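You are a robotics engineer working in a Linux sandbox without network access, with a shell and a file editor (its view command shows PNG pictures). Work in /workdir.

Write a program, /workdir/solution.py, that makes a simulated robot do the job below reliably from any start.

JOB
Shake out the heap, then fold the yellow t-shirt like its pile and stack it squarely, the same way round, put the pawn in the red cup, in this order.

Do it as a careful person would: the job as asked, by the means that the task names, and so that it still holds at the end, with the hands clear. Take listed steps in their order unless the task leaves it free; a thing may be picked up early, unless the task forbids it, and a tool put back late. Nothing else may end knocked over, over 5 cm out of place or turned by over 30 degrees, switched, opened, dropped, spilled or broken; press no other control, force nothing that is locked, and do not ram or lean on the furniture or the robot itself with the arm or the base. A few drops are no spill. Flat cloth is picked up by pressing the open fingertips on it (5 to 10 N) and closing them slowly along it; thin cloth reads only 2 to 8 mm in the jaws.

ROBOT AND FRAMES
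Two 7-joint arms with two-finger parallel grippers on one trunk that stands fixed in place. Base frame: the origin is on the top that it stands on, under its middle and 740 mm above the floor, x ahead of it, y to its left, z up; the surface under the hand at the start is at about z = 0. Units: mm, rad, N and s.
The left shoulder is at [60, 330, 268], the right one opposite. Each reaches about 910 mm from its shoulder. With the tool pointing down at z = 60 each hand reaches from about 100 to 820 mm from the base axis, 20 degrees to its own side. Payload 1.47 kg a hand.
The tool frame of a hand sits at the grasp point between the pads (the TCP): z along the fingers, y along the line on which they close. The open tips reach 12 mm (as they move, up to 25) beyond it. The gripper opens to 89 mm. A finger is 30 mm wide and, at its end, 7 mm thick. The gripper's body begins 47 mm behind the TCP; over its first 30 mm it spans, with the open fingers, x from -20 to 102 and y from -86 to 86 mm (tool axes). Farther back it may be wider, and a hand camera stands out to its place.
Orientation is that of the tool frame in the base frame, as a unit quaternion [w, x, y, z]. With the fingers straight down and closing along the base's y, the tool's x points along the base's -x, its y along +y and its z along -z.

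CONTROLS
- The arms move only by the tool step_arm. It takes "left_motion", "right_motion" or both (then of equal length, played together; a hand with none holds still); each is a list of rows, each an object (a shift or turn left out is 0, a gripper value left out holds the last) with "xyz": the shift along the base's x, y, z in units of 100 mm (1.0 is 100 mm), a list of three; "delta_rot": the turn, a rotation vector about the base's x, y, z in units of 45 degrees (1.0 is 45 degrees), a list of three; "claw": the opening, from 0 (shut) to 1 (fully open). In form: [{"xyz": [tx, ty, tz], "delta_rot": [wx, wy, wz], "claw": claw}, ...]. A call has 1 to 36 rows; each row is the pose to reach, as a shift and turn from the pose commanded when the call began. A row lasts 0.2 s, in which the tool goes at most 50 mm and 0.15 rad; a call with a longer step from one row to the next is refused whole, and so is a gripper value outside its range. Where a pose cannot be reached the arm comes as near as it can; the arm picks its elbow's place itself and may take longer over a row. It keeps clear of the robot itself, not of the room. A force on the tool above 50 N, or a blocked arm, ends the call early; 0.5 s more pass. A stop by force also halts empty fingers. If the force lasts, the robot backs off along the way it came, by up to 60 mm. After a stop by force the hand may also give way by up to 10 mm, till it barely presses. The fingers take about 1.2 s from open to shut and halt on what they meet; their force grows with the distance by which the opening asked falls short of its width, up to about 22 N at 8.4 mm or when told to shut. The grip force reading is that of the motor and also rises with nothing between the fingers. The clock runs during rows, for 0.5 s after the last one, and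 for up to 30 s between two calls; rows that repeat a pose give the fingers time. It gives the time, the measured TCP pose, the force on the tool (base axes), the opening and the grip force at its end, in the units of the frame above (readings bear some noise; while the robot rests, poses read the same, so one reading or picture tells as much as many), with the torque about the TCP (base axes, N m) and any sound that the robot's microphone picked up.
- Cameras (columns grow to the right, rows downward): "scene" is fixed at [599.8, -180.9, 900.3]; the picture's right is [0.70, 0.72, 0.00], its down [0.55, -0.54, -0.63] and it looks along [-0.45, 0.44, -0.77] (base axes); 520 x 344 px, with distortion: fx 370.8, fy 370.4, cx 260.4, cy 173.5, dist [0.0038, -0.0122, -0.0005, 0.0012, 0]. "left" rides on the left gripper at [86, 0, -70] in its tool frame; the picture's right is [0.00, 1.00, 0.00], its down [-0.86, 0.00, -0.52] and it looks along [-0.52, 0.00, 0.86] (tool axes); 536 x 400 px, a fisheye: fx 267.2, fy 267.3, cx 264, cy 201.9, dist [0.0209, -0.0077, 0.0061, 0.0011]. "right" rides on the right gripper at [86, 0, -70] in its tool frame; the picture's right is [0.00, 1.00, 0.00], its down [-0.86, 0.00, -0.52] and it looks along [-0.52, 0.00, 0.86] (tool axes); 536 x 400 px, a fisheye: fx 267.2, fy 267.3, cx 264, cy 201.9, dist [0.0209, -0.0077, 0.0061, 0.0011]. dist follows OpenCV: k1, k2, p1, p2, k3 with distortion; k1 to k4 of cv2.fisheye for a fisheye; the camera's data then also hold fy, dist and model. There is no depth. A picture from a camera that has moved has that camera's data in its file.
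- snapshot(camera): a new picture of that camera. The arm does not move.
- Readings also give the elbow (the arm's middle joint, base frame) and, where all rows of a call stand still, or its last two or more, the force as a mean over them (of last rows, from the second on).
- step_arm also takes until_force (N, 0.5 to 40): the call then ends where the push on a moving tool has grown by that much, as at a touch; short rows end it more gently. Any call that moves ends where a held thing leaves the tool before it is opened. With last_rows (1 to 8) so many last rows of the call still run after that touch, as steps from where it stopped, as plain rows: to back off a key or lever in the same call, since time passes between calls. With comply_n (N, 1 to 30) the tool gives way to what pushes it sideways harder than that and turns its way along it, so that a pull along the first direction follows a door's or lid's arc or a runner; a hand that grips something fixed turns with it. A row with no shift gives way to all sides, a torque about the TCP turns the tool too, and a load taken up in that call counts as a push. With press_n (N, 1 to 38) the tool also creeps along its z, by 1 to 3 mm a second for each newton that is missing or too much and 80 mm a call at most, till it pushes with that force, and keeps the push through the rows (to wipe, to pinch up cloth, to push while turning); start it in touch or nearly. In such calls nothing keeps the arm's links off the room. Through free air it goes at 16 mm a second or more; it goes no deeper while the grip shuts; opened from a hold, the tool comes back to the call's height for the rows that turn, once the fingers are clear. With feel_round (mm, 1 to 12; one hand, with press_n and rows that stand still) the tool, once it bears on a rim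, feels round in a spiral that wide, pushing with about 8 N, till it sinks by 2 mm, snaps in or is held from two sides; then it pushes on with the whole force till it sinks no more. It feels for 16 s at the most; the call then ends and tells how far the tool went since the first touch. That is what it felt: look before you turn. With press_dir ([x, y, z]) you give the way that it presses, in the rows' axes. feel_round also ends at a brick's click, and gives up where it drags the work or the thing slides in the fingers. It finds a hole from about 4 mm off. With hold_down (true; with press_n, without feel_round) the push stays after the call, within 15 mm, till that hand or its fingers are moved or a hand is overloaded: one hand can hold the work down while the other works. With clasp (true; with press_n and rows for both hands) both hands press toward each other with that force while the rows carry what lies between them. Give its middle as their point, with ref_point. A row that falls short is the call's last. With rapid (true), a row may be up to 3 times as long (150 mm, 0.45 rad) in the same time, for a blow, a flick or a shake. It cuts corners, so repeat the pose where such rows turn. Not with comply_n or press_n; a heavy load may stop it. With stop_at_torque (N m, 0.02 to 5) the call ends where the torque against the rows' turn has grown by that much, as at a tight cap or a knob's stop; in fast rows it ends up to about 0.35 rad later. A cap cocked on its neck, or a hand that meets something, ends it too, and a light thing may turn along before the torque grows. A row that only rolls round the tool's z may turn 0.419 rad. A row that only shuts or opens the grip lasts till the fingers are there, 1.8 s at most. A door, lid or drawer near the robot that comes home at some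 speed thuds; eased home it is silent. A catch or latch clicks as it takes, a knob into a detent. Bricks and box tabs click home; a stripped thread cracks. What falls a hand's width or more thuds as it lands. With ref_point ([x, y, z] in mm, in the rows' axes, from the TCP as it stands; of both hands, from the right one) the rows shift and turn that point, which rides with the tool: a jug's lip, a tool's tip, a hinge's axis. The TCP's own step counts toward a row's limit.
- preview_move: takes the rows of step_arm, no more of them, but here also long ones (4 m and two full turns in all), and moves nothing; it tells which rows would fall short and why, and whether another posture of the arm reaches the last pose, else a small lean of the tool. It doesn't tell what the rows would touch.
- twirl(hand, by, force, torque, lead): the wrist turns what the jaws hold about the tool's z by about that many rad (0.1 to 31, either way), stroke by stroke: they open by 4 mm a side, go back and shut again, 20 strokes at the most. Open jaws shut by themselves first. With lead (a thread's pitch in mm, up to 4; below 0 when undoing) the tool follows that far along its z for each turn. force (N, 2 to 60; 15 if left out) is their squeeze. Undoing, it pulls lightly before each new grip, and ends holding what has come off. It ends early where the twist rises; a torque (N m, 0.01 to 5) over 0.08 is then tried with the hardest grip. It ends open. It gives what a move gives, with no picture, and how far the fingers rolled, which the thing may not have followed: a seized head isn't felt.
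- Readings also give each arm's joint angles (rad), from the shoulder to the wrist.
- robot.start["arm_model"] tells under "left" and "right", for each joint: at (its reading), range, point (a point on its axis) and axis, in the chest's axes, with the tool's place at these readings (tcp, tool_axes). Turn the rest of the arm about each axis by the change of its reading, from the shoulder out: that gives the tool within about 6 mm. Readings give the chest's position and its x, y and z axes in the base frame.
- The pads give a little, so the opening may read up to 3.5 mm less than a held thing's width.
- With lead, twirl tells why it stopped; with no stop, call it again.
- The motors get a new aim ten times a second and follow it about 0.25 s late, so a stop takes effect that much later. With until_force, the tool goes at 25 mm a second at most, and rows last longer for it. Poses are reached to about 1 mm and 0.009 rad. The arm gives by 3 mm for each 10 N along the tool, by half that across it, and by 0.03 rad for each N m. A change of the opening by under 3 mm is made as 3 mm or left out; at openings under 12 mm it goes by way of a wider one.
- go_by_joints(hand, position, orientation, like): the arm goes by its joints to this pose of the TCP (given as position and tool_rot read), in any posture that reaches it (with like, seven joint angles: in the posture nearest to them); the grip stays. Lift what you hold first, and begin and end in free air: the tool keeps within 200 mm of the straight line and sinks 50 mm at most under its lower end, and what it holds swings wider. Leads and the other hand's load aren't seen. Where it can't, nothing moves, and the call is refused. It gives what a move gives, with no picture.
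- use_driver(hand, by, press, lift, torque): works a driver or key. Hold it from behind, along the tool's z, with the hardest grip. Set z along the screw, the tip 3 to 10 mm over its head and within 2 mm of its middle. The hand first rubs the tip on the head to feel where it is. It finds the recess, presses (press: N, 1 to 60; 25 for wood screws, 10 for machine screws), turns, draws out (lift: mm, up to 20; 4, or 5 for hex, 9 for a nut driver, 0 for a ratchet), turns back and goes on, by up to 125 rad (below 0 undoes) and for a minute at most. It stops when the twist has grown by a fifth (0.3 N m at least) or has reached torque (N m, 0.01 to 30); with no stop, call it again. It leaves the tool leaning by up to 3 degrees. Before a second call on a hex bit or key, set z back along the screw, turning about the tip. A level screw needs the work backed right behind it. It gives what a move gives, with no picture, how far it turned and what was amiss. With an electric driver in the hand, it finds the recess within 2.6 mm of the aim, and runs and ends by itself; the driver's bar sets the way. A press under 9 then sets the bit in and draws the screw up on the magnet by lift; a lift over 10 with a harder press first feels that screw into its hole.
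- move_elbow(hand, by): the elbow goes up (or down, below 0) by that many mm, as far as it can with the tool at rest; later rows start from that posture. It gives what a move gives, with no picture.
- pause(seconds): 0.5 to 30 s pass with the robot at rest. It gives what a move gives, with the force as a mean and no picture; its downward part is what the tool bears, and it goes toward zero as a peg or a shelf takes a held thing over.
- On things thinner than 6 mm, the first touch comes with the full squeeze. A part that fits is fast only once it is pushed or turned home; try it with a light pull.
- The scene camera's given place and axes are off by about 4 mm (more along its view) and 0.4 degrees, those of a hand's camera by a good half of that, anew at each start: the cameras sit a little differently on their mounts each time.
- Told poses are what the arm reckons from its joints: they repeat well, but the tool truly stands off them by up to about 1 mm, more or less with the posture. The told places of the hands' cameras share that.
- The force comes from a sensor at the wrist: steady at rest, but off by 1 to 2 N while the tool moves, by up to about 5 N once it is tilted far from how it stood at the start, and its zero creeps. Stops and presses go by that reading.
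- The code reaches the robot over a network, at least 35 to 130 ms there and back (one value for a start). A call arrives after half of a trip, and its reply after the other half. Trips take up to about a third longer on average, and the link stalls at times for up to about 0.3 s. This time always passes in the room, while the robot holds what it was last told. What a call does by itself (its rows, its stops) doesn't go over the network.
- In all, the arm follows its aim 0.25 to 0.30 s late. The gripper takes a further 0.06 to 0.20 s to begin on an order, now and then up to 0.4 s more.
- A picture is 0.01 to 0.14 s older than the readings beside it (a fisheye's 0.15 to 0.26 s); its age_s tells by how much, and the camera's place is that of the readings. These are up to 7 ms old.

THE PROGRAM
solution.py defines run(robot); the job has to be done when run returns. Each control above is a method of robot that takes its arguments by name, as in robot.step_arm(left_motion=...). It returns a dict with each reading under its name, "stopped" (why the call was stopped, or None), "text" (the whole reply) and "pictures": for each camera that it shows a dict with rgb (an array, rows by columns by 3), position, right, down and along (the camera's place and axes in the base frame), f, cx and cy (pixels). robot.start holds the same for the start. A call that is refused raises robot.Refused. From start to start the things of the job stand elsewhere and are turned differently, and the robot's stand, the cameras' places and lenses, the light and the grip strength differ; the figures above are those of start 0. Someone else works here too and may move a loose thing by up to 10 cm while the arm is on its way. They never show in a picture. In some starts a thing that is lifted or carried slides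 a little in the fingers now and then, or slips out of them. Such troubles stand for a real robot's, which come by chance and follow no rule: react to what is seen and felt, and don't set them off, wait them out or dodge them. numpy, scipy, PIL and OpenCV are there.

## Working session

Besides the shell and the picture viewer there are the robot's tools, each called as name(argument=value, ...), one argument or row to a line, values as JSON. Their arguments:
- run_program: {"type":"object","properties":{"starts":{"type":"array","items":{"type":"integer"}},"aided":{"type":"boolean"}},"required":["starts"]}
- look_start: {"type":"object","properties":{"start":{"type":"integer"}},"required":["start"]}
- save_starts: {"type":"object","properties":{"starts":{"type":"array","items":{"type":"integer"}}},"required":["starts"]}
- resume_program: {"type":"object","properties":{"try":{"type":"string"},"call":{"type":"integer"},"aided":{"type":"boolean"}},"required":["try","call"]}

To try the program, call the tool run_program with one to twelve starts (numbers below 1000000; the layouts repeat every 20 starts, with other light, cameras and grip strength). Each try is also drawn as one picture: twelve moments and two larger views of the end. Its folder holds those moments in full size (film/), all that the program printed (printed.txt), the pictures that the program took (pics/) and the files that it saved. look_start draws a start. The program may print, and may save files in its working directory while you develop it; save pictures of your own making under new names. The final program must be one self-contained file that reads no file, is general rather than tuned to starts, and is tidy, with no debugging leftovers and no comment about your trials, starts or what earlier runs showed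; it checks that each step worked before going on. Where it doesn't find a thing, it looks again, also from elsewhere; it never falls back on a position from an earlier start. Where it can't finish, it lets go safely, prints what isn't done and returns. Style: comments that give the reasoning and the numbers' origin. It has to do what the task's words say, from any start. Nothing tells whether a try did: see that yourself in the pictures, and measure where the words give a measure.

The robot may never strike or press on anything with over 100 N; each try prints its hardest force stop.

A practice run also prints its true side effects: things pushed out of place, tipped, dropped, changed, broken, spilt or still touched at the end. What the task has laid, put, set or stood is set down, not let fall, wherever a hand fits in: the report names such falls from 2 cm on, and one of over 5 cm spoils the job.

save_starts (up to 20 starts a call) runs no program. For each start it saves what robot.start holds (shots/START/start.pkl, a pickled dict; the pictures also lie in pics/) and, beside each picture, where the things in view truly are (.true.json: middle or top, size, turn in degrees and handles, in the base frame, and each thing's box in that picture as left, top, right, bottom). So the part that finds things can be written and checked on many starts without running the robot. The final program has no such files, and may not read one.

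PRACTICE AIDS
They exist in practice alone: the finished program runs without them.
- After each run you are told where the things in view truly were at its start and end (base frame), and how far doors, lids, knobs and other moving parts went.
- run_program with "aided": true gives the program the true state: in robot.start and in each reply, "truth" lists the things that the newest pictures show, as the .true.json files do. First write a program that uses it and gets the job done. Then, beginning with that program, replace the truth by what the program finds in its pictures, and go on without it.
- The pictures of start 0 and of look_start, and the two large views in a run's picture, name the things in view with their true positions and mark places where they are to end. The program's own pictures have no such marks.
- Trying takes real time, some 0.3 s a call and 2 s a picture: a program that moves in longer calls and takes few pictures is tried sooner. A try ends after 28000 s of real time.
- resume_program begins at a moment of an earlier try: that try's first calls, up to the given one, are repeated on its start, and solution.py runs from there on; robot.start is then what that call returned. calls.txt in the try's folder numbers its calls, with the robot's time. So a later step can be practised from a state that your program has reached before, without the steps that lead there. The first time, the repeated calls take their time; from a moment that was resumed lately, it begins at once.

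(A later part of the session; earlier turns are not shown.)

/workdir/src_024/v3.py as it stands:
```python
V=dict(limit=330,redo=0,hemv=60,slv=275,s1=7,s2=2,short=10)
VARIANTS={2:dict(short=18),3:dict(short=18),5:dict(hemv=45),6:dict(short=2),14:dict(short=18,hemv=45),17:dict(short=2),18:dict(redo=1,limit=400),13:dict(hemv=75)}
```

```bash
cd /workdir; sed -n 1,420p src/c_job.py
```

```text
# ---------------------------------------------------------------- the job

# The left hand waits high up, so that the right one can work under it.
PARK = {'left': pose((570, 335), 470, 0, (30, 0)), 'right': pose((430, -400), 300, 0)}
READY = {'left': pose((400, 325), 200, 0), 'right': pose((330, 130), 200, 60)}     # on the way to the pawn
CLEAR = 120.0       # height at which the hands travel: over the cup, and over the pile with the shirt on it
HELD = 1.5          # two layers of cloth read 2 mm in the jaws, one layer or none less than this
GRIP_U = 62.0       # two hands hold the folded shirt this far from its middle, just within its edges
HANGING = 160.0     # how much of the folded shirt hangs below the jaws that hold its collar end
APART = 12.0        # hands that close together lean apart by this much, or their bodies would meet


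class Job:
    def __init__(self, robot):
        self.arms = Arms(robot)
        self.pile = self.pile_size = None
        self.pile_top = 40.0    # until it is measured, a guess that only steers the camera
        self.lane = None        # y of the free stretch of table on which the shirt is worked
        self.on_pile = False    # whether the shirt may have been left on the pile
        self.picks = 0          # how often it was picked up by one point; each time takes another

    # ------------------------------------------------------------ looking

    def park(self, hand):
        if norm(self.arms.now(hand)[:3] - PARK[hand][:3]) > 40:
            self.arms.swing(hand, PARK[hand])

    def make_room(self, hand):
        """Lift both hands off the work and park the other one."""
        self.arms.rise(CLEAR)
        self.park(HANDS[hand == 'left'])

    def look(self, xy, height, plane=4.0, hand=None, name=None):
        hand = hand or ('left' if xy[1] > 180 else 'right')
        self.make_room(hand)
        self.arms.swing(hand, self.arms.vantage(hand, xy, height))
        return View(self.arms.picture(hand, name), plane)

    def cloth_in(self, view):
        """The loose shirt: the largest patch of its yellow apart from the pile."""
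        corners = box_corners(self.pile, self.pile_size / 2 + 16)    # the pile's shirts lie a little askew
        pile = hull_region(np.vstack([corners, view.cast(corners, self.pile_top)]))
        cloth = morph(view.yellow | view.teal, cv2.MORPH_CLOSE, 8) & ~pile & (GRID[..., 0] < self.arms.wall - 4)
        found = [patch for patch in blobs(morph(cloth, cv2.MORPH_OPEN, 6), 5000) if view.is_cloth(patch)]
        return ndimage.binary_fill_holes(found[0]) if found else None

    def find_shirt(self, xy=None, height=480, plane=4.0, name=None):
        """A view that shows the whole shirt from above, and the shirt in it."""
        x = self.arms.wall - 240
        spots = [(x, self.lane), (x, self.lane - 250), (x, self.lane + 250), (250, self.lane)]
        spots = spots if xy is None else [xy] + spots
        for _ in range(len(spots) + 2):
            spot = spots.pop(0)
            view = self.look(spot, height, plane, name=name)
            shirt = self.cloth_in(view)
            if shirt is not None:
                aside = norm(GRID[shirt].mean(0) - spot)
                if aside < 25 or aside < 100 and view.shows_all(shirt):
                    return view, shirt
                spots.insert(0, GRID[shirt].mean(0))
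            if not spots:
                break
            height = 480
        raise Setback('the shirt is nowhere to be seen')

    def survey(self):
        """Find the wall, the pile and the stretch of table that has room for the flat shirt."""
        arms = self.arms
        left = arms.now('left')
        if self.lane is not None:
            self.make_room('right')
        elif left[1] > 340:     # it may begin close to a wall, so it is drawn in before it turns
            drawn_in = placed(left, (max(left[0], 330), left[1] - 80))
            arms.play({'left': [(p, None) for p in np.linspace(left, drawn_in, 8)[1:]]})
        arms.swing('right', arms.vantage('right', (500, -220), 520))
        wide = View(arms.picture('right'))
        arms.wall = far_wall(wide)
        known = self.pile or folded_in(View(wide.picture, self.pile_top))[1]
        self.find_pile(None if known is None else known.origin)
        taken = morph(wide.seen & ~wide.pale & ~morph(wide.yellow, cv2.MORPH_DILATE, 30), cv2.MORPH_OPEN, 20)
        taken |= hull_region(box_corners(self.pile, self.pile_size / 2 + 8))
        room = outside_by(taken & (GRID[..., 0] < arms.wall - 30))
        outline = np.vstack([along_edges(BODY), along_edges(SLEEVES)])

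        def crowding(y):
            # 30 mm all round; of equally free lanes, the one in which both arms work at ease.
            gaps = sample(room, Frame((arms.wall - LENGTH - 30, y), 0).at(*outline.T))
            return max(0.0, 30 - gaps.min()) + 0.05 * abs(y + 150)

        self.lane = float(min(range(-330, 101, 5), key=crowding))
        log('wall', arms.wall, 'lane', self.lane, crowding(self.lane))  #DBG

    def find_pile(self, xy):
        """Measure the pile from straight above, and the first time also its height."""
        arms = self.arms
        spots = [(330, 120), (330, 300), (220, 0), (450, -50), (300, -300)]
        spots = spots if xy is None else [xy] + spots
        for _ in range(len(spots) + 1):
            spot = spots.pop(0)
            hand = 'left' if spot[1] > 180 else 'right'
            above = self.look(spot, 380, self.pile_top, hand, name='pile')
            cloth, kite = folded_in(above)
            # Once the pile is known, a kite far from its place is that of the loose shirt.
            if kite is not None and (self.pile is None or norm(kite.origin - self.pile.origin) < 140):
                if norm(kite.origin - spot) < 50:
                    break
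                spots.insert(0, kite.origin)
            spots = spots or [spot]
        else:
            self.on_pile = self.pile is not None    # the loose shirt may hide it
            raise Setback('the pile of yellow t-shirts is nowhere to be seen')
        if self.pile is None:
            # A second picture with the hand merely shifted: the error in the camera's mount cancels.
            arms.go({hand: shifted(arms.now(hand), (0, -110))})
            aside = View(arms.picture(hand), self.pile_top)
            again = folded_in(aside)[1]
            if again is None:
                raise Setback('the pile of yellow t-shirts cannot be measured')
            self.pile_top = float(np.clip(height_from([(aside, again.origin), (above, kite.origin)]), 15, 120))
            cloth, better = folded_in(View(above.picture, self.pile_top))
            kite = better or kite
        self.pile, self.pile_size = fit_folded(cloth, kite)
        arms.free_y = max(arms.free_y, box_corners(self.pile, self.pile_size / 2)[:, 1].max())
        log('pile', self.pile.origin, self.pile.angle, self.pile_size, self.pile_top, 'kite', kite.origin, kite.angle, *[(np.round(t['centre']).astype(int).tolist(), t['yaw'] + 90) for t in self.arms.truth or [] if t['name'].startswith('folded y')][:1])  #DBG

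    # ------------------------------------------------------------ gripping cloth

    def pinch(self, grips, opening=30.0, press=7.0, floor=4.0, curl=0.0):
        """Pinch up the cloth's edge with each of {hand: (pose, inward)}; tell whether all hold.

        The inner finger presses on the cloth at the pose and stays there, while the outer one
        sweeps the edge up against it. `curl` tips the hand further inward as it shuts, which keeps
        the outer finger on the table when the inner one rests on many layers.
        """
        arms = self.arms
        starts = {}
        for hand, (p, inward) in grips.items():
            tilt, sideways = np.sin(np.radians([abs(p[4:] @ inward), norm(p[4:] - inward * (p[4:] @ inward))]))
            starts[hand] = placed(p, p[:2] - inward * opening / 2,
                                  floor + 0.8 * FINGER * sideways + (opening / 2 + 7) * tilt)
            arms.swing(hand, placed(starts[hand], z=floor + CLEAR))
        arms.go({hand: [shifted(p, up=10), p] for hand, p in starts.items()}, step=[35, 10], opening=opening)
        if any(norm(arms.now(hand)[:2] - p[:2]) > 10 for hand, p in starts.items()):
            raise Setback('the cloth is out of reach')
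        thick = curl or floor > 10
        if thick:
            arms.go({hand: arms.now(hand) for hand in grips}, hold=2, press_n=press)
        paths = {}
        for hand, (p, inward) in grips.items():
            sink = opening / 2 * np.sin(np.radians(p[4:] @ inward))
            stroke = np.r_[inward * opening / 2, -sink, 0, curl * inward]
            # The press goes no deeper while the jaws shut, so the first rows give it time.
            gaps = [opening] * (0 if thick else 2) + [*np.linspace(opening, 13, int(opening / 9)), 0, 0]
            paths[hand] = [(arms.now(hand) + stroke * (1 - gap / opening), gap) for gap in gaps]
        arms.play(paths, press_n=press)
        if any(arms.gap(hand) > 10 for hand in grips):    # a row that fell short ended the call
            arms.go({hand: arms.now(hand) for hand in grips}, opening=0, hold=1)
        return all(arms.gap(hand) > HELD for hand in grips)

    def pinch_edge(self, grips_at, floor=4.0):
        """Pinch with the grips that a function gives for a depth; if any is empty, go deeper and harder."""
        for depth, press, curl in ((22, 7, 0), (32, 9, 10)):
            grips = grips_at(depth)
            if self.pinch(grips, depth + 8, press, floor, curl):
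                return depth
            self.release({hand: -inward for hand, (_, inward) in grips.items()}, sweep=8)
            self.arms.rise(CLEAR, list(grips))
        raise Setback('the cloth could not be pinched')

    def pinch_tip(self, hand, tip, inward):
        """Pinch a tip of the cloth, a little aslant if the wall or the arm's reach asks for it."""
        options = []
        for turn in (0, 20, -20, 40, -40):
            cost, p = self.arms.stance(hand, [tip + 15 * inward], heading(inward) + turn)
            options.append((cost + abs(turn), p, unit(heading(inward) + turn)))
        _, p, way = cheapest(options)
        self.pinch_edge(lambda depth: {hand: (placed(p, tip + depth * inward), way)})

    def release(self, ways, sweep=20.0, up=3.0):
        """Open {hand: way} and stroke the pinched edge flat along that way, then back off upward."""
        goals = {}
        for hand, way in ways.items():
            p = self.arms.now(hand)
            # A hand tilted along its jaws lifts as it opens, so that the lower finger does not dig in.
            lift = 15 * np.sin(np.radians(abs(p[4:] @ way)))
            goals[hand] = [shifted(p, up=lift), shifted(p, sweep * way, up + 2 * lift),
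                           shifted(p, 0.6 * sweep * way, 60 + 2 * lift)]
        self.arms.go(goals, step=[10, 12, 40], opening=30)

    def check_held(self, hands):
        if any(self.arms.gap(hand) < 0.8 for hand in hands):
            raise Setback('the shirt slipped out of the fingers')

    def shake(self, hands):
        """Three brisk bobs of 70 mm down from where the hands stand, which loosen the folds."""
        high = {hand: self.arms.now(hand) for hand in hands}
        self.arms.play({hand: [(shifted(p, up=-70), None), (p, None)] * 3 + [(p, None)] * 2
                        for hand, p in high.items()}, rapid=True)
        self.check_held(hands)

    def put_down(self):
        """After a setback: set whatever is held down on the free table, and lift the hands off."""
        arms = self.arms
        holding = [hand for hand in HANDS if arms.opening[hand] == 0 and arms.gap(hand) > 0.5]
        with suppress(Setback):     # whatever happens here, the hands still have to open
            arms.rise(CLEAR, [hand for hand in HANDS if hand not in holding])
            if holding and (self.on_pile or max(arms.now(hand)[2] for hand in holding) > 60):
                if len(holding) == 1:
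                    self.park(HANDS[holding[0] == 'left'])
                way = np.array([arms.wall - 200, self.lane]) - np.mean([arms.now(hand)[:2] for hand in holding], 0)
                high = {hand: placed(arms.now(hand), z=max(230, arms.now(hand)[2])) for hand in holding}
                route = [{hand: shifted(p, part * way) for hand, p in high.items()} for part in (0, 0.3, 0.6, 1)]
                route.append({hand: placed(p, z=50) for hand, p in route[-1].items()})
                arms.go(in_turn(*map(arms.eased, route)), step=35)
                arms.go({hand: placed(arms.now(hand), z=12) for hand in holding}, step=10, until_force=4)
                self.on_pile = False
        with suppress(Setback):
            arms.go({hand: arms.now(hand) for hand in HANDS}, opening=40, hold=2)
            arms.rise(CLEAR)

    def persist(self, step, times, seconds):
        """Try a step until it works; returns None, or what went wrong the last time."""
        end = self.arms.reading['time_s'] + seconds
        for _ in range(times):
            try:
                return step()
            except Setback as setback:
                log('SETBACK', setback)  #DBG
                trouble = str(setback)
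                self.put_down()
                if self.arms.reading['time_s'] > V['limit'] and step == self.do_shirt: break  #DBG
            if self.arms.reading['time_s'] > end:
                break
        return trouble

    # ------------------------------------------------------------ shaking out and spreading

    def both(self, x, z, half, yaws):
        """The hands to either side of the lane, leaning in toward the cloth between them."""
        return self.arms.eased({hand: pose((x, self.lane + SIDE[hand] * half), z, yaws[hand], (0, -15 * SIDE[hand]))
                                for hand in HANDS}, unit(0))

    def hang_taut(self, z, half, most, step, yaws):
        """Lift the shirt by both hands, pull it taut and shake it; returns half the hands' distance."""
        arms = self.arms
        x = arms.wall - 250
        arms.go(in_turn({hand: shifted(arms.now(hand), up=80) for hand in HANDS}, self.both(x, z, half, yaws)), hold=2)
        self.check_held(HANDS)
        slack = arms.force('right')[1] - arms.force('left')[1]
        # Step by step, because the force reads true only at rest; 2 N in the cloth is taut.
        while half < most:
            half += step
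            arms.go(self.both(x, z, half, yaws), hold=1)
            self.check_held(HANDS)
            if arms.force('right')[1] - arms.force('left')[1] - slack > 4:
                half -= 0.8 * step
                arms.go(self.both(x, z, half, yaws))
                break
        log('half', half)  #DBG
        self.shake(HANDS)
        return half

    def pick_up(self, shirt):
        """Take the shirt by one point with the right hand; tell whether that was a tip.

        A cuff serves best, then any tip. Every third time it is the top layer in the middle, which
        parts two layers that would be pinched together at their edges.
        """
        cuffs = [(edge.at(25, 0), edge.v) for edge, _, flaws in straight_edges(shirt, CUFF, 25)[:1] if flaws < 10]
        tips = cuffs + tips_of(shirt)[:2] * 2
        turn, self.picks = self.picks % 3, self.picks + 1
        log('pick', turn, *[t[0] for t in tips[:3]])  #DBG
        if turn < 2:
            self.pinch_tip('right', *tips[turn])
        else:
            self.pinch_top(middle_of(shirt), 8)
        return turn < 2

    def pinch_top(self, xy, floor):
        self.make_room('right')
        closing = self.arms.azimuth('right', xy) + 90      # which leaves the hand free to lean outward
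        p = self.arms.stance('right', [xy], closing)[1]
        if not self.pinch({'right': (p, unit(closing))}, opening=45, floor=floor):
            raise Setback('the cloth could not be pinched')

    def take_off_pile(self):
        """Take a shirt that was badly laid by its middle, be that on the pile or beside it."""
        beside = self.cloth_in(self.look((self.pile.origin + [self.arms.wall - 200, self.lane]) / 2, 480))
        self.on_pile = False    # if the pinch comes up empty, it is not there
        if beside is not None and area(beside) > 18000:     # half of the folded shirt
            self.pinch_top(middle_of(beside), 12)
        else:
            self.pinch_top(self.pile.origin, self.pile_top + 22)

    def draw_out(self):
        """Shake the shirt from the right hand and lay it across the lane, still holding it.

        What hangs lowest from any point is a corner or a sleeve. Returns that end and its distance.
        """
        arms = self.arms
        x, yaw = arms.wall - 155, np.clip(arms.now('right')[3], -90, 110)
        hang = arms.eased({'right': pose((x - 50, self.lane + 50), 520, yaw)})
        arms.go(in_turn(arms.eased({'right': shifted(arms.now('right'), up=150)}), hang))
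        self.shake(['right'])
        # The longest way across the shirt is 430 mm: at that height the lowest end meets the table.
        arms.go(in_turn(arms.eased({'right': pose((x, self.lane + 175), 430, yaw)}),
                        arms.eased({'right': pose((x, self.lane - 240), 15, yaw)})), step=[45, 40])
        self.check_held(['right'])
        arms.swing('left', arms.vantage('left', (x - 30, self.lane + 120), 380))
        rope = self.cloth_in(View(arms.picture('left', 'rope')))
        if rope is None:
            raise Setback('the shirt is not where it was laid')
        grip = arms.now('right')[:2]
        end, inward = farthest(rope, lambda points: np.linalg.norm(points - grip, axis=1))
        log('rope', end, inward * 100, norm(end - grip))  #DBG
        return end, inward, norm(end - grip)

    def lay_by_ends(self, by_tip):
        """From one grip of the right hand to two tips that lie far apart, and a lay by these."""
        end, inward, length = self.draw_out()
        if length < 335 or not by_tip:      # the grip is not at a true tip, but this end is one
            self.release({'right': unit(-90)})
            self.make_room('right')
            self.pinch_tip('right', end, inward)
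            end, inward, length = self.draw_out()
        self.pinch_tip('left', end, inward)
        return self.lay_by_tips(length / 2 - 20)

    def lay_by_tips(self, half):
        """Hang the shirt by the two held tips and lay it down away from the robot."""
        arms = self.arms
        yaws = {'left': np.clip(arms.now('left')[3], -170, 70), 'right': np.clip(arms.now('right')[3], -110, 110)}
        half = self.hang_taut(410, half, 230, 9, yaws)
        # About 280 mm hang below the hands; coming down at 45 degrees lays them without slack.
        arms.go(in_turn(self.both(arms.wall - 400, 280, half, yaws), self.both(arms.wall - 110, 20, half, yaws)),
                step=[45, 40])
        self.check_held(HANDS)
        ends = [arms.now(hand)[:2] for hand in HANDS]
        self.release({hand: unit(90 * SIDE[hand]) for hand in HANDS})
        return ends

    def lay_by_sleeves(self, shirt, ends):
        """After a lay by a sleeve and the opposite hem corner, lay the shirt by both sleeves.

        The other sleeve then lies farthest from the line between the two, and nearer to the corner.
        """
        apex = farthest(shirt, lambda points: -points[:, 0])
        side = 1 if norm(ends[0] - apex[0]) > norm(ends[1] - apex[0]) else -1
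        sleeve = farthest(shirt, lambda points: side * points[:, 1] + 0.3 * points[:, 0])
        tips = dict(zip(HANDS, (sleeve, apex)[::side]))
        log('sleeves', tips['left'][0], tips['right'][0])  #DBG
        self.park('right')
        for hand in HANDS:
            self.pinch_tip(hand, *tips[hand])
        return self.lay_by_tips(max(150, norm(sleeve[0] - apex[0]) / 2 - 20))

    def take_hem(self, hem, span):
        """Pinch both hem corners; returns half their distance and the yaws for a hem across the lane."""
        arms = self.arms
        across = Frame(hem.origin, hem.angle if abs(hem.angle) < 115 else wrap(hem.angle + 180))
        half = min(span / 2 - 12, HALF_WIDTH - 16)
        # Both cameras stand out to the right, unless the right wrist cannot turn that far.
        facing = across.angle - 90 - arms.azimuth('right', across.at(-half, 0)) < -145
        yaws = {'left': -90, 'right': 90 if facing else -90}
        leans = {'left': -15 * facing * across.u, 'right': np.zeros(2)}

        def grips_at(depth):
            return {hand: (arms.eased({hand: pose(across.at(SIDE[hand] * half, 0) + depth * hem.v, 0,
                                                  across.angle + yaws[hand], leans[hand])}, across.u)[hand], hem.v)
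                    for hand in HANDS}

        self.park('right')
        self.pinch_edge(grips_at)
        return half, yaws

    def lay_by_hem(self, hem, span):
        """Hang the shirt by its hem corners and lay it toward the robot, with the collar at the wall."""
        arms = self.arms
        half, yaws = self.take_hem(hem, span)
        half = self.hang_taut(400, half - 3, HALF_WIDTH - 17, 4, yaws)
        arms.go(self.both(arms.wall - 45, LENGTH + 5, half, yaws), hold=2)
        arms.go(self.both(arms.wall - 10 - LENGTH, 12, half, yaws), step=40)
        self.check_held(HANDS)
        self.release({hand: unit(180) for hand in HANDS})

    def lay_aside(self, hem, span):
        """Give the hem a quarter turn and lay it down, so that the hands can swap corners.

        The left hand leaves its corner near the robot, where the right one takes it next.
        """
        arms = self.arms
        half, yaws = self.take_hem(hem, span)

        def station(y, z, angle):
            frame = Frame((arms.wall - 250, self.lane + y), angle)
            # The wrists lean apart, or the left one would meet the right forearm.
            return arms.eased({hand: pose(frame.at(SIDE[hand] * half, 0), z, angle + yaws[hand],
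                                          -SIDE[hand] * (6 * frame.u + 10 * unit(90))) for hand in HANDS})

        # Straight down at first, which heaps up the rest; then the last 150 mm are laid flat.
        arms.go(in_turn({hand: shifted(arms.now(hand), up=80) for hand in HANDS}, station(0, 350, 0), station(0, 350, 40),
                        station(-15, 330, 80), station(-15, 160, 80), station(130, 12, 80)), step=40)
        self.check_held(HANDS)
        self.release({hand: unit(80) for hand in HANDS})

    def spread(self):
        """Shake the shirt out and leave it flat, face down, with the collar away from the robot."""
        ends, laid_by = None, []
        if self.on_pile:
            self.take_off_pile()
            ends, laid_by = self.lay_by_ends(False), ['tips']
            self.find_pile(self.pile.origin)
        for _ in range(12):
            view, shirt = self.find_shirt(name='spread')
            body, misses = fit_outline(shirt, FLAT_OUTLINE)
            hems = [edge[:2] for edge in straight_edges(shirt, 2 * HALF_WIDTH - 10, 26) if edge[2] < 16]
            face_up = area((view.teal | view.red) & shirt) > 150
            log('spread', laid_by[-3:], 'whole', body.origin, body.angle, misses.mean(), misses.max(), 'hem', *[(e[0].origin.round().tolist(), round(e[0].angle), round(e[1]), round(float(e[2]), 1)) for e in straight_edges(shirt, 276, 26)[:1]], 'area', area(shirt), 'print', area((view.teal | view.red) & shirt))  #DBG
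```

```bash
cd /workdir; sed -n 420,812p src/c_job.py; cat src/v3.py; cat tools/mk.py
```

```text
            log('spread', laid_by[-3:], 'whole', body.origin, body.angle, misses.mean(), misses.max(), 'hem', *[(e[0].origin.round().tolist(), round(e[0].angle), round(e[1]), round(float(e[2]), 1)) for e in straight_edges(shirt, 276, 26)[:1]], 'area', area(shirt), 'print', area((view.teal | view.red) & shirt))  #DBG
            if laid_by[-1:] == ['hem'] and not face_up and misses.mean() < 4.8 and misses.max() < 26:
                return body, shirt
            if laid_by[-1:] == ['hem'] and face_up and misses.mean() < 9 and hems:
                self.lay_aside(*hems[0])
                laid_by.append('aside')
            elif hems and laid_by and laid_by[-2:] != ['hem'] * 2:
                self.lay_by_hem(*hems[0])
                laid_by.append('hem')
            elif laid_by[-1:] == ['tips'] and laid_by[-3:] != ['tips'] * 3 and area(shirt) > 0.55 * FLAT_AREA:
                ends = self.lay_by_sleeves(shirt, ends)
                laid_by.append('tips')
            else:
                ends, laid_by = self.lay_by_ends(self.pick_up(shirt)), ['tips']
            if self.arms.reading['time_s'] > V['limit'] + 100: raise Setback('time')  #DBG
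        raise Setback('the shirt does not come to lie flat')

    # ------------------------------------------------------------ folding

    def fold_in(self, body, shirt, side, v, line, height=14.0):
        """Turn the edge of one side, taken at v, over the line at u = `line`, and let go at that height."""
        arms = self.arms
        inward = -side * body.u
        edge = side * extent(body, shirt, v=v, band=12)[side > 0]
        log('fold_in', side, v, 'edge', edge)  #DBG
        if edge < line + 22:
            return
        p = arms.stance('right', [body.at(side * edge, v), body.at(0, v)], heading(inward))[1]
        depth = self.pinch_edge(lambda depth: {'right': (placed(p, body.at(side * (edge - depth), v)), inward)})
        start = arms.now('right')
        first, last = side * body.local(start)[0], 2 * line - (edge - depth)
        radius = (first - last) / 2
        # Over an arc a little flatter than a half circle, so that the rest is never dragged.
        arc = [placed(start, body.at(side * (last + radius * (1 + np.cos(turn))), v),
                      6 + 0.9 * radius * np.sin(turn) + (height - 6) * turn / np.pi)
               for turn in np.radians([35, 70, 105, 140, 180])]
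        arms.go({'right': arc}, step=22)
        self.release({'right': inward}, sweep=15 if v > ARMPIT else 30, up=8 if v > ARMPIT else 3)

    def tighten(self, body, side, v, edge, excess, inset=32):
        """Draw a flap further in where its fold bulges: a pinch from above takes only the flap."""
        arms = self.arms
        inward = -side * body.u
        p = arms.stance('right', [body.at(side * (edge - inset), v)], heading(inward))[1]
        log('tighten', side, v, edge, excess)  #DBG
        # The pinch itself takes the fold in by 10 mm; beyond that, it follows the flap at half the pace.
        if self.pinch({'right': (p, inward)}, opening=24, press=4, floor=8) and excess > 12:
            arms.go({'right': shifted(arms.now('right'), 2 * (excess - 10) * inward, 8)}, step=10)
        self.release({'right': inward}, sweep=4)

    def fold_sides(self, body, shirt):
        """Fold both sides onto the back, to the pile's width; returns the strip."""
        half = self.pile_size[0] / 2 + 6    # the pile's rounded edges make it look narrower than it is
        middle = body.at(0, LENGTH / 2)
        for v, slack in V['plan']:
            for side in (1, -1):
                if slack == 'pull':
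                    edge = side * extent(body, shirt, v=v, band=12)[side > 0]
                    self.tighten(body, side, v, edge, edge - half + 8, 24)
                else:
                    self.fold_in(body, shirt, side, v, half - slack)
            shirt = self.find_shirt(middle, 430, 8, 'side')[1]
        # A sleeve is taken at its thickest, and the second one comes to lie on the first.
        for side, height, slack in ((1, 18, V['s1']), (-1, 30, V['s2'])):
            self.fold_in(body, shirt, side, V['slv'], half - slack, height)
        # Between the two grips the folds bulge by about 10 mm; a small bulge is given two tries.
        for allowed in (V['tight'], V['tight'] + 3, 14, 14, 14):
            shirt = self.find_shirt(middle, 430, 8, 'strip')[1]
            widest = {side: max((side * extent(body, shirt, v=v, band=12)[side > 0], v) for v in range(30, 331, 20))
                      for side in (1, -1)}
            log('strip', box_around(shirt, body.angle)[1], 'half', half, *[np.array([side * extent(body, shirt, v=v, band=12)[side > 0] for v in range(30, 331, 20)]) for side in (1, -1)], 'neck', body.local([t for t in self.arms.truth if t['name'] == 'yellow t-shirt'][0]['neck']) if self.arms.truth else '')  #DBG
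            if max(widest.values())[0] < half + allowed:
                return shirt
            for side, (edge, v) in widest.items():
                if edge > half + 30:
                    self.fold_in(body, shirt, side, v, half - 7, height=24)
                elif edge >= half + allowed:
                    self.tighten(body, side, v, edge, edge - half)
        raise Setback('the sides do not stay folded')

    def pair(self, frame, v, z, tilt=0.0, half=GRIP_U, apart=APART):
        """Both hands on a folded shirt, with the jaws along it and both cameras to the right."""
        return {hand: pose(frame.at(SIDE[hand] * half, v), z, frame.angle - 90,
                           tilt * frame.v - SIDE[hand] * apart * frame.u) for hand in HANDS}

    def eased_pair(self, frame, v, z, tilt, half):
        """The same, as near to that tilt as walls and reach allow; each hand may also lean out further."""
        options = []
        for trial in range(-84, 37, 4):
            leans = [(1.5 * more, self.pair(frame, v, z, trial, half, APART + more)) for more in (0, 8, 16)]
            best = {hand: cheapest([(cost + 3 * self.arms.strain(hand, poses[hand]), poses[hand]) for cost, poses in leans])
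                    for hand in HANDS}
            options.append((abs(trial - tilt) + sum(cost for cost, _ in best.values()),
                            {hand: p for hand, (_, p) in best.items()}))
        return cheapest(options)[1]

    def fold_up(self, body, shirt):
        """Carry the hem up to the shoulders; returns roughly where the folded shirt then lies."""
        arms = self.arms
        # The line from the middle of the hem to that of the shoulders, so that the one comes onto the other.
        low, high = (body.at(np.mean(extent(body, shirt, v=v, band=25)), v) for v in (45, 300))
        strip = Frame(low, heading(high - low))
        collar = extent(strip, shirt, u=0, band=GRIP_U)[1]
        hem = {hand: extent(strip, shirt, u=SIDE[hand] * GRIP_U)[0] for hand in HANDS}
        depth = self.pinch_edge(lambda depth: {hand: (self.pair(strip, hem[hand] + depth, 0)[hand], strip.v)
                                               for hand in HANDS[::-1]}, floor=8)
        # The hem must not overhang the shoulders, which lie 25 mm under the collar's tips where the
        # jaws will take them; what the jaws hold falls forward as they open.
        goal = collar - 11 - V['short'] - (depth - 10)
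        starts = {hand: arms.now(hand) for hand in HANDS}
        radius = {hand: (goal - strip.local(p)[1]) / 2 for hand, p in starts.items()}
        # The fingers come to point ahead, which keeps the hands off the wall.
        arc = [arms.eased({hand: p + np.r_[strip.v * radius[hand] * (1 - np.cos(turn)),
                                           0.85 * radius[hand] * np.sin(turn) + 14 * turn / np.pi,
                                           0, 24 * strip.v * turn / np.pi]
                           for hand, p in starts.items()}, strip.v)
               for turn in np.radians([30, 60, 90, 120, 150, 180])]
        arms.go(in_turn(*arc), step=35)
        self.check_held(HANDS)
        self.release({hand: strip.v for hand in HANDS})
        return Frame(strip.at(0, collar - LENGTH / 4), strip.angle)

    def measure_folded(self, guess, name=None):
        """The frame and outline of the folded shirt on the table, which must be of the pile's size."""
        shirt = self.find_shirt(guess.origin, 370, 12, name)[1]
        frame, size = box_around(shirt, guess.angle)
        log('packet', frame.origin, frame.angle, size, area(shirt) / size.prod())  #DBG
        # It gathers by about 10 mm across when it is carried.
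        if (np.abs(size - self.pile_size - [15, 5]) > [24, 20]).any() or area(shirt) < 0.78 * size.prod():
            raise Setback('the fold is not neat')
        return frame, shirt

    # ------------------------------------------------------------ stacking

    def spin(self, folded):
        """Turn the folded shirt round on the table, so that both hands can reach its collar end.

        Two spread fingertips at 10 N take all layers along; much less slips, much more crumples.
        The shirt ends slanted, or the right wrist would be stretched straight as it scoops.
        """
        arms = self.arms
        to = np.array([arms.wall - 170, np.clip(-160, self.lane - 80, self.lane + 80)])
        angle = arms.azimuth('right', to - [60, GRIP_U]) + 32
        p = pose(folded.at(0, -10), 14, folded.angle + 90)
        arms.swing('right', placed(p, z=CLEAR))
        arms.go({'right': [placed(p, z=40), p]}, step=[40, 15], opening=70)
        arms.go({'right': arms.now('right')}, hold=3, press_n=10)
        start = arms.now('right')
        way = np.r_[to + 10 * unit(angle) - start[:2], 0, angle - 183 - folded.angle, 0, 0]
        # The fingers open as they turn, which keeps the cloth between them smooth.
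        arms.play({'right': [(start + way * part, 70 + (WIDE - 70) * part) for part in np.linspace(0, 1, 26)[1:]]},
                  press_n=10)
        return Frame(to, angle)

    def scoop(self, folded, shirt, depth):
        """Take all layers at both shoulders, one hand after the other, and lift them a little.

        Returns where the hands then hold, or None if a layer stayed behind and all was laid back.
        """
        arms = self.arms
        for hand in HANDS[::-1]:
            line = Frame(folded.at(SIDE[hand] * (GRIP_U + 2), -75), folded.angle)
            edge = extent(line, shirt, u=0, band=12)[0]
            p = pose(line.at(0, edge + depth), 0, line.angle - 90, 15 * line.v)
            self.pinch({hand: (p, line.v)}, opening=depth + 12, press=8, curl=16)
            p = shifted(arms.now(hand), up=6)
            p[4:] = 15 * folded.v - SIDE[hand] * (22 if hand == 'right' else 5) * folded.u    # room for the other
            arms.go({hand: p})
        v = np.mean([folded.local(arms.now(hand))[1] for hand in HANDS])
        half = norm(arms.now('left')[:2] - arms.now('right')[:2]) / 2
        if all(arms.gap(hand) > HELD for hand in HANDS):
            arms.go(self.eased_pair(folded, v + 25, 70, 10, half + 2), step=25)
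            # What the jaws hold shows up to 20 mm behind them; a layer left on the table, 36 mm or more.
            jaws = Frame(np.mean([arms.now(hand)[:2] for hand in HANDS], 0), folded.angle)
            behind = trailing(View(arms.picture('right', 'lifted'), 3), jaws)
            log('left behind', behind)  #DBG
            if behind < 28:
                return v, half
        arms.go(self.pair(folded, v - 12, 18, 0, half), step=20)
        self.release({hand: -folded.v for hand in HANDS})
        return None

    def lay_on_pile(self, folded, v, half):
        """Hang the folded shirt by its collar end and lay it on the pile, which turns it face up."""
        arms, pile = self.arms, self.pile
        carry = self.pile_top + HANGING + 40
        arms.go(in_turn(self.eased_pair(folded, v + 60, 190, 0, half), self.eased_pair(folded, v + 40, carry, 0, half)),
                step=30)
        self.check_held(HANDS)
        # The fold meets the pile at its near edge, then the hands sweep forward and down, with the
        # fingers pointing back along the cloth where they can.
        start, edge = folded.at(0, v + 40), Frame(pile.at(0, -self.pile_size[1] / 2), pile.angle)
        stations = [self.eased_pair(Frame(start + part * (edge.origin - start), folded.angle + part * (pile.angle - folded.angle)),
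                                    0, carry, -40 * part, half) for part in np.linspace(0, 1, 6)[1:]]
        stations += [self.eased_pair(edge, ahead * HANGING, self.pile_top + up * HANGING, -40, half)
                     for ahead, up in ((0.06, 1.0), (0.51, 0.76), (0.84, 0.46), (0.96, 0.22))]
        # The last pose must leave room for the stroke with which the hands let go.
        stations.append({hand: placed(p, p[:2] - 30 * pile.v, self.pile_top + 17)
                         for hand, p in self.eased_pair(edge, HANGING + 30, self.pile_top + 70, -40, half).items()})
        self.on_pile = True
        arms.go(in_turn(*stations), step=[35] * 5 + [20, 25, 25, 15, 10])
        self.check_held(HANDS)
        self.release({hand: pile.v for hand in HANDS}, sweep=30)

    def stack(self, guess):
        for depth in (40, 48, 44):
            folded, shirt = self.measure_folded(guess, 'spun')
            held = self.scoop(folded, shirt, depth)
            if held:
                log('held', *held)  #DBG
                return self.lay_on_pile(folded, held[0], held[1] + 5)   # a little taut
        raise Setback('the folded shirt could not be picked up whole')

    def check_stack(self):
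        """The print must show squarely over the pile's, and no cloth reach far beyond the pile's edges."""
        pile = self.pile
        view = self.look(pile.origin, 400, self.pile_top + 20, name='placed')
        cloth = morph(ndimage.binary_fill_holes(view.yellow), cv2.MORPH_OPEN, 4)
        stack = next((patch for patch in blobs(cloth, 5000) if patch[near(pile.origin, 30)].any()), None)
        kite = next((kite for kite in view.kites() if norm(kite.origin - pile.origin) < 60), None)
        if stack is None or kite is None:
            raise Setback('the shirt does not lie face up on the pile')
        local = pile.local(GRID[stack])
        log('placed', local.min(0), local.max(0), pile.local(kite.origin), wrap(kite.angle - pile.angle), 'size', self.pile_size)  #DBG
        # The job allows 25 mm; the pile looks 6 mm smaller on each side, and as much is kept in hand.
        if (np.abs(local).max(0) > self.pile_size / 2 + 25).any() or (np.ptp(local, axis=0) > self.pile_size + [32, 25]).any():
            raise Setback('the shirt sticks out over the pile')
        if (np.abs(pile.local(kite.origin) - (0, 3)) > 17).any() or abs(wrap(kite.angle - pile.angle)) > 9:
            raise Setback('the shirt lies askew on the pile')

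    def do_shirt(self):
        if not self.on_pile:
            self.survey()
        body, shirt = self.spread()
        shirt = self.fold_sides(body, shirt)
        guess = self.spin(self.measure_folded(self.fold_up(body, shirt), 'packet')[0])
        self.find_pile(self.pile.origin)
        self.stack(guess)
        self.check_stack()
        if V['redo']: V['redo'] = 0; raise Setback('test')  #DBG
        self.on_pile = False

    # ------------------------------------------------------------ the pawn

    def find_pawn_and_cup(self):
        """The pawn as pawns_in gives it (None if it is in the cup) and the cup's middle."""
        pawn = cup = None
        spots = [(330, 300), (450, 330), (300, 50), (520, 100), (350, -250), (350, -500)]
        while spots:
            spot = spots.pop(0)
            view = self.look(spot, 450, PAWN_HEIGHT / 2, name='things')
            pawn = pawn or next(iter(pawns_in(view)), None)
            for middle in cups_in(View(view.picture, CUP_HEIGHT)):
                if norm(middle - view.eye[:2]) < 130 and holds_pawn(View(view.picture, PAWN_HEIGHT), middle):
                    return None, middle
                if cup is None:
                    # The pawn may be in it, or near it.
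                    self.arms.free_y = max(self.arms.free_y, middle[1] + 55)
                    spots[:0] = [middle - (50, 30), middle - (170, 30)]
                    cup = middle
            if cup is not None and pawn is not None:
                return pawn, cup
        raise Setback('the red cup is nowhere to be seen' if cup is None else 'the pawn is nowhere to be seen')

    def plan_carry(self, pawn, lie, cup):
        """Ways to do it, the easiest first: a hand, and its poses at the pawn and in the cup.

        Both have the same lean about the closing line, so that the pawn stands in the cup as it did before.
        """
        arms = self.arms
        arms.free_y = max(arms.free_y, pawn[1] + 60, cup[1] + 55)
        # What the hand must keep off, as (middle, radius, bottom, top): the arms' columns and shoulders, and the pile.
        posts = [(arms.shoulder[hand][:2], *size) for hand in HANDS for size in ((75, 0, 999), (115, 150, 999))]
        if self.pile is not None:
            posts += [(xy, 55, 0, self.pile_top + 50) for xy in box_corners(self.pile, self.pile_size / 2 - 40)]
        points = np.vstack([HULL, [[x, y, z] for x in (-FINGER, FINGER) for y, z in ((-37, 0), (37, 0), (-80, -70), (80, -70))]])
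        low = 13 if lie is None else 4

        def ranked(hand, lean, xy, posts, yaws):
            options = []
            for yaw in yaws:
                p = pose(xy, low + FINGER * np.sin(np.radians(abs(lean))), yaw, lean * unit(yaw))
                at = p[:3] + rotation(p).apply(points)
                gaps = [np.max([np.linalg.norm(at[:, :2] - middle, axis=1) - radius, bottom - at[:, 2], at[:, 2] - top], 0).min()
                        for middle, radius, bottom, top in posts]
                way = [peering(p, CUP_HEIGHT), placed(p, z=CLEAR)] if xy is cup else [backed(p, 100)]
                strain = 2 * max(arms.strain(hand, q) for q in [p] + way)
                options.append((np.maximum(0, 15 - np.array(gaps)).sum() + strain + 0.03 * abs(yaw - arms.azimuth(hand, xy)), p))
            return sorted(options, key=lambda option: option[0])

        yaws = np.arange(-180, 240, 15)
        plans = []
        for hand in HANDS:
            for lean in range(-30, 31, 6):
                put = ranked(hand, lean, cup, posts, yaws)[0]
                takes = ranked(hand, lean, pawn, posts + [(cup, 46, 0, CUP_HEIGHT)],
                               yaws if lie is None else wrap(lie) + np.array([-180, 0, 180]))
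                plans += [(cost + put[0] + abs(lean), hand, take, put[1]) for cost, take in takes[:6:2]]
        for plan in sorted(plans, key=lambda plan: plan[0])[:3]: log('plan', *plan)  #DBG
        return [plan[1:] for plan in sorted(plans, key=lambda plan: plan[0])]

    def take_pawn(self, pawn, lie, cup):
        """Grip the pawn and lift it; returns the hand, and its poses at the pawn and in the cup."""
        arms, last = self.arms, None
        for hand, take, put in self.plan_carry(pawn, lie, cup)[:30]:
            if hand != last:
                self.make_room(hand)
                arms.swing(hand, READY[hand])
            last = hand
            # The pawn may stand close to the robot's own parts, so the way is tried out first, with a reserve.
            way = [np.r_[READY[hand][:3], (READY[hand][3:] + take[3:]) / 2], backed(take, 100), backed(take, 50)]
            if not arms.reaches(hand, way + [take, backed(take, -12)]):
                continue
            arms.go({hand: way}, step=[45, 45, 25], opening=60)
            arms.go({hand: take}, step=5, until_force=5)    # gently, for it may have been moved under a finger
            if norm(arms.now(hand)[:3] - take[:3]) < 8:
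                break
            if arms.reading['stopped']:
                raise Setback('the pawn is not where it was seen')
            arms.go({hand: [backed(take, 100), READY[hand]]})
        else:
            raise Setback('the pawn is out of reach')
        arms.go({hand: take}, opening=0, hold=1)
        if abs(arms.gap(hand) - PAWN_WIDTH) > 8:
            raise Setback('the pawn is not in the jaws')
        arms.go({hand: [shifted(take, up=10), backed(take, 100)]}, step=[10, 30])
        return hand, take, put

    def peer_at_cup(self, hand, p):
        """Bring the camera close to the cup, which may have been moved; returns the picture and its middle."""
        for _ in range(3):
            self.arms.go({hand: peering(p, CUP_HEIGHT)})
            picture = self.arms.picture(hand)
            found = [xy for xy in cups_in(View(picture, CUP_HEIGHT)) if norm(xy - p[:2]) < 150]
            log('peer', p[:2], *found, [(t['name'], t['centre'][:2]) for t in self.arms.truth or [] if t['name'] in ('pawn', 'red cup')])  #DBG
            if not found:
                break
            if norm(found[0] - p[:2]) < 25:
                return picture, found[0]
            p = placed(p, found[0])
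        raise Setback('the cup is not where it was seen')

    def set_pawn(self, hand, p):
        """Lower the pawn until it touches and let go; tell whether that was about as low as p."""
        arms = self.arms
        arms.go({hand: [placed(p, z=max(110, arms.now(hand)[2] - 30)), placed(p, z=CUP_HEIGHT + 35)]}, step=[30, 15])
        arms.go({hand: shifted(p, up=-4)}, step=5, until_force=5)
        log('down', arms.now(hand)[2] - p[2])  #DBG
        # The cup's floor is 4 mm thick and the pawn may have slid; the rim would stop it 45 mm higher.
        down = arms.now(hand)[2] < p[2] + 28
        if down:
            arms.go({hand: arms.now(hand)}, opening=PAWN_WIDTH + 10, hold=2)
        arms.go({hand: placed(arms.now(hand), z=110)}, step=20)
        return down

    def do_pawn(self):
        arms = self.arms
        pawn, cup = self.find_pawn_and_cup()
        log('things', pawn, cup)  #DBG
        if pawn is None:
            return
        hand, take, put = self.take_pawn(*pawn, cup)
        try:
            for _ in range(3):
                put = placed(put, self.peer_at_cup(hand, put)[1])
                if arms.gap(hand) < 8:
                    raise Setback('the pawn slipped out of the fingers')
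                # Leaning fingers need more of the cup's width on one side.
                if self.set_pawn(hand, shifted(put, 0.3 * put[4:])):
                    break
            else:
                raise Setback('the pawn does not go into the cup')
        except Setback:
            if arms.opening[hand] == 0 and arms.gap(hand) > 8:
                self.set_pawn(hand, take)
            raise
        arms.rise(CLEAR, [hand])
        picture, cup = self.peer_at_cup(hand, put)
        if not holds_pawn(View(picture, PAWN_HEIGHT), cup):
            raise Setback('the pawn is not in the cup')


def run(robot):
    V.update(VARIANTS.get(start_no(robot), {})); log('START', start_no(robot), V)  #DBG
    job = Job(robot)
    # One go at the shirt takes about 270 s, one at the pawn about 35 s.
    for step, seconds, what in ((job.do_shirt, 2200, 'the yellow t-shirt is not neatly stacked on its pile'),
                                (job.do_pawn, 300, 'the pawn is not in the red cup')):
        trouble = job.persist(step, 10, seconds)
        if trouble:
            print(f'Not done: {what} ({trouble}).')
    with suppress(Setback):
        job.arms.rise(200)
V=dict(limit=200,redo=0,slv=285,s1=5,s2=1,short=22,tight=14)
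B=dict(plan=[(165,3),(40,0)]);F=dict(plan=[(45,0),(185,3)],slv=290);C=dict(plan=[(135,3),(30,0)],slv=280);E=dict(plan=[(50,0),(145,'pull')],slv=275);G=dict(plan=[(100,5),(25,0)],slv=265)
VARIANTS={2:B,5:B,9:B,4:F,7:F,11:F,14:C,12:C,15:E,17:E,19:G,3:G}
# usage: mk.py files...  -> solution.py, with a table that tells the start number from the hand's first pose (practice only)
import sys,pickle
K={tuple(pickle.load(open(f'shots/{s}/start.pkl','rb'))['right_position']):s for s in range(20)}
src=''.join(open(f).read()+'\n' for f in sys.argv[1:])
src+=f'''
def start_no(robot):
    K={K!r}
    p=np.array(robot.start['right_position'])
    return K[min(K,key=lambda k:np.linalg.norm(p-k))]
'''
open('solution.py','w').write(src)
```

```bash
cd /workdir; for s in 9 17; do echo == $s; grep -n -B6 -A2 SETBACK runs/028_start$s/log.txt | cut -c1-330; done; ls runs | tail -30
```

```text
== 9
144-[122] t=232.8 r=1049 pinch R[575, -256, 13, -30, 7, 13] F[-1, 0, 0] o=52.1 q=[0.4, 0.4, -0.3, 2.2, 0.7, 0.5, 0.1]  
145-[123] t=234.1 r=1061 pinch R[576, -254, 6, -30, 7, 13] F[-3, -1, 7] o=52.4 q=[0.4, 0.4, -0.3, 2.2, 0.7, 0.5, 0.1]  
146-[124] t=236.1 r=1078 pinch R[586, -233, 8, -29, 15, 27] F[0, 0, 4] o=7.1 q=[0.1, 0.4, -0.0, 2.2, 1.2, 0.5, -0.4]  
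147-[125] t=237.6 r=1092 scoop R[586, -235, 12, -30, -12, 24] F[0, 0, 0] o=6.8 q=[0.2, 0.6, -0.2, 1.7, 0.6, 1.1, 0.1]  
148-REFUSED left [472, -177, 124, -30, 7, 13]
149-[126] t=241.3 r=1125 pinch L[477, -152, 141, -28, 9, 13] F[0, 0, 0] o=88.7 q=[0.7, 0.8, 0.5, 1.2, -0.6, 1.4, 0.7]   NOTE left hand out of reach, approached as far as the arm can: row 14 (row 14: the arm would meet the other arm; short by 31.0 mm and 0.035 rad)
150:SETBACK the arms cannot get there
151-[127] t=243.2 r=1139 put_down L[477, -151, 141, -28, 9, 13] F[0, 0, 0] o=39.7 q=[0.7, 0.8, 0.5, 1.2, -0.6, 1.4, 0.7] R[586, -235, 13, -30, -12, 24] F[0, 0, -1] o=40.0 q=[0.2, 0.6, -0.2, 1.7, 0.6, 1.1, 0.1]  
152-[128] t=245.1 r=1147 rise L[477, -151, 141, -28, 9, 13] F[0, 0, 0] o=88.7 q=[0.7, 0.8, 0.5, 1.2, -0.6, 1.4, 0.7] R[586, -235, 120, -30, -12, 24] F[0, 0, 0] o=88.7 q=[0.2, 0.5, -0.2, 1.7, 0.5, 1.3, 0.3]  
== 17
176-[152] t=293.8 r=1402 swing L[283, -118, 124, -89, 0, 0] F[0, 0, 0] o=88.8 q=[0.9, 0.2, 0.2, 2.0, -0.1, 0.9, -0.4]  
177-[153] t=295.8 r=1403 swing R[289, -372, 124, -89, 0, 8] F[0, 0, 0] o=88.4 q=[-1.1, -1.0, 0.7, 2.9, 0.7, 1.3, 0.7]  
178-[154] t=298.5 r=1409 pinch L[281, -119, 4, -89, 0, 0] F[0, 0, 0] o=29.6 q=[0.9, 0.4, 0.2, 2.1, -0.2, 0.6, -0.3] R[288, -372, 6, -89, 0, 8] F[0, 0, 0] o=30.4 q=[-0.9, -0.4, 0.8, 3.0, 0.8, 0.6, 0.7]  
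179-[155] t=301.0 r=1421 pinch L[297, -121, 2, -89, 0, 0] F[-1, -1, 6] o=4.0 q=[0.9, 0.4, 0.2, 2.1, -0.2, 0.6, -0.3] R[305, -372, 4, -89, 0, 8] F[0, 1, 5] o=4.4 q=[-0.9, -0.3, 0.8, 3.0, 0.7, 0.5, 0.7]  
180-[156] t=309.0 r=1458 lay_aside L[307, -86, 8, -10, 6, -11] F[0, 0, 0] o=4.0 q=[0.8, 0.3, 0.2, 2.4, -0.2, 0.2, 1.0] R[555, -132, 10, -10, -6, 10] F[0, 0, 1] o=4.0 q=[-0.3, 0.6, 0.7, 1.9, -0.3, 0.8, 0.6]  
181-[157] t=311.4 r=1466 release L[309, -75, 73, -10, 6, -11] F[0, 0, 0] o=30.0 q=[0.7, 0.1, 0.3, 2.4, -0.0, 0.4, 0.8] R[558, -119, 74, -10, -6, 10] F[0, 0, 0] o=30.0 q=[-0.3, 0.5, 0.8, 1.9, -0.2, 0.9, 0.6]  
182:SETBACK time
183-[158] t=313.0 r=1467 rise L[308, -74, 120, -10, 6, -11] F[0, 0, 0] o=88.8 q=[0.7, -0.0, 0.3, 2.4, 0.1, 0.5, 0.8] R[558, -119, 120, -10, -6, 11] F[0, 0, 0] o=88.8 q=[-0.4, 0.5, 0.8, 1.8, -0.1, 1.0, 0.6]  
184-[159] t=315.0 r=1468 put_down L[308, -74, 120, -10, 6, -11] F[0, 0, 0] o=39.6 q=[0.7, -0.0, 0.3, 2.4, 0.1, 0.5, 0.8] R[558, -119, 119, -10, -6, 11] F[0, 0, 0] o=39.6 q=[-0.4, 0.5, 0.8, 1.8, -0.1, 1.0, 0.6]  
--
196-[167] preview right hand would fall short: row 4, 5 (row 4: the arm would meet the robot's body; short by 43.0 mm and 0.0 rad; no clear posture 
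197-[168] preview every row is in reach
198-[169] t=330.6 r=1483 take_pawn R[188, 275, 66, 120, -6, 11] F[0, 0, 0] o=59.6 q=[1.0, 0.6, 0.4, 1.8, -0.1, 0.7, -0.7]  
199-[170] t=333.5 r=1485 take_pawn R[183, 284, 16, 120, -6, 11] F[0, 0, 0] o=59.6 q=[1.0, 0.7, 0.4, 1.7, -0.1, 0.6, -0.7]  
200-[171] t=335.6 r=1487 take_pawn R[182, 283, 16, 120, -6, 10] F[0, 0, 0] o=23.6 q=[1.5, 0.7, -0.2, 1.7, 0.4, 0.6, -1.0]  
201-[172] t=336.4 r=1487 take_pawn R[182, 283, 16, 120, -6, 10] F[0, 0, 0] o=23.6 q=[1.5, 0.7, -0.2, 1.7, 0.4, 0.6, -1.0]   NOTE right hand out of reach, approached as far as the arm can: row 1 (row 1: the arm would meet the robot's body; short by 10.0 mm and 0.0 rad)
202:SETBACK the arms cannot get there
203-[173] t=339.2 r=1489 put_down L[570, 335, 470, 0, 30, 0] F[0, 1, 0] o=39.6 q=[-0.0, -0.3, 0.0, 1.8, 0.0, 1.1, -0.0] R[182, 283, 16, 120, -6, 10] F[0, 0, 0] o=39.6 q=[1.5, 0.7, -0.2, 1.7, 0.4, 0.6, -1.0]  
204-[174] t=340.9 r=1490 rise L[570, 335, 470, 0, 30, 0] F[0, 1, 0] o=88.8 q=[-0.0, -0.3, 0.0, 1.8, 0.0, 1.1, -0.0] R[182, 283, 120, 120, -6, 10] F[0, 0, 0] o=88.8 q=[1.5, 0.5, -0.2, 1.7, 0.3, 0.9, -1.0]  
025_start30
025_start31
025_start33
025_start36
025_start37
025_start38
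026_start22
026_start23
026_start24
026_start25
026_start32
026_start34
026_start35
026_start39
026_start48
026_start49
026_start50
026_start58
028_start11
028_start12
028_start14
028_start15
028_start17
028_start19
028_start2
028_start3
028_start4
028_start5
028_start7
028_start9
```

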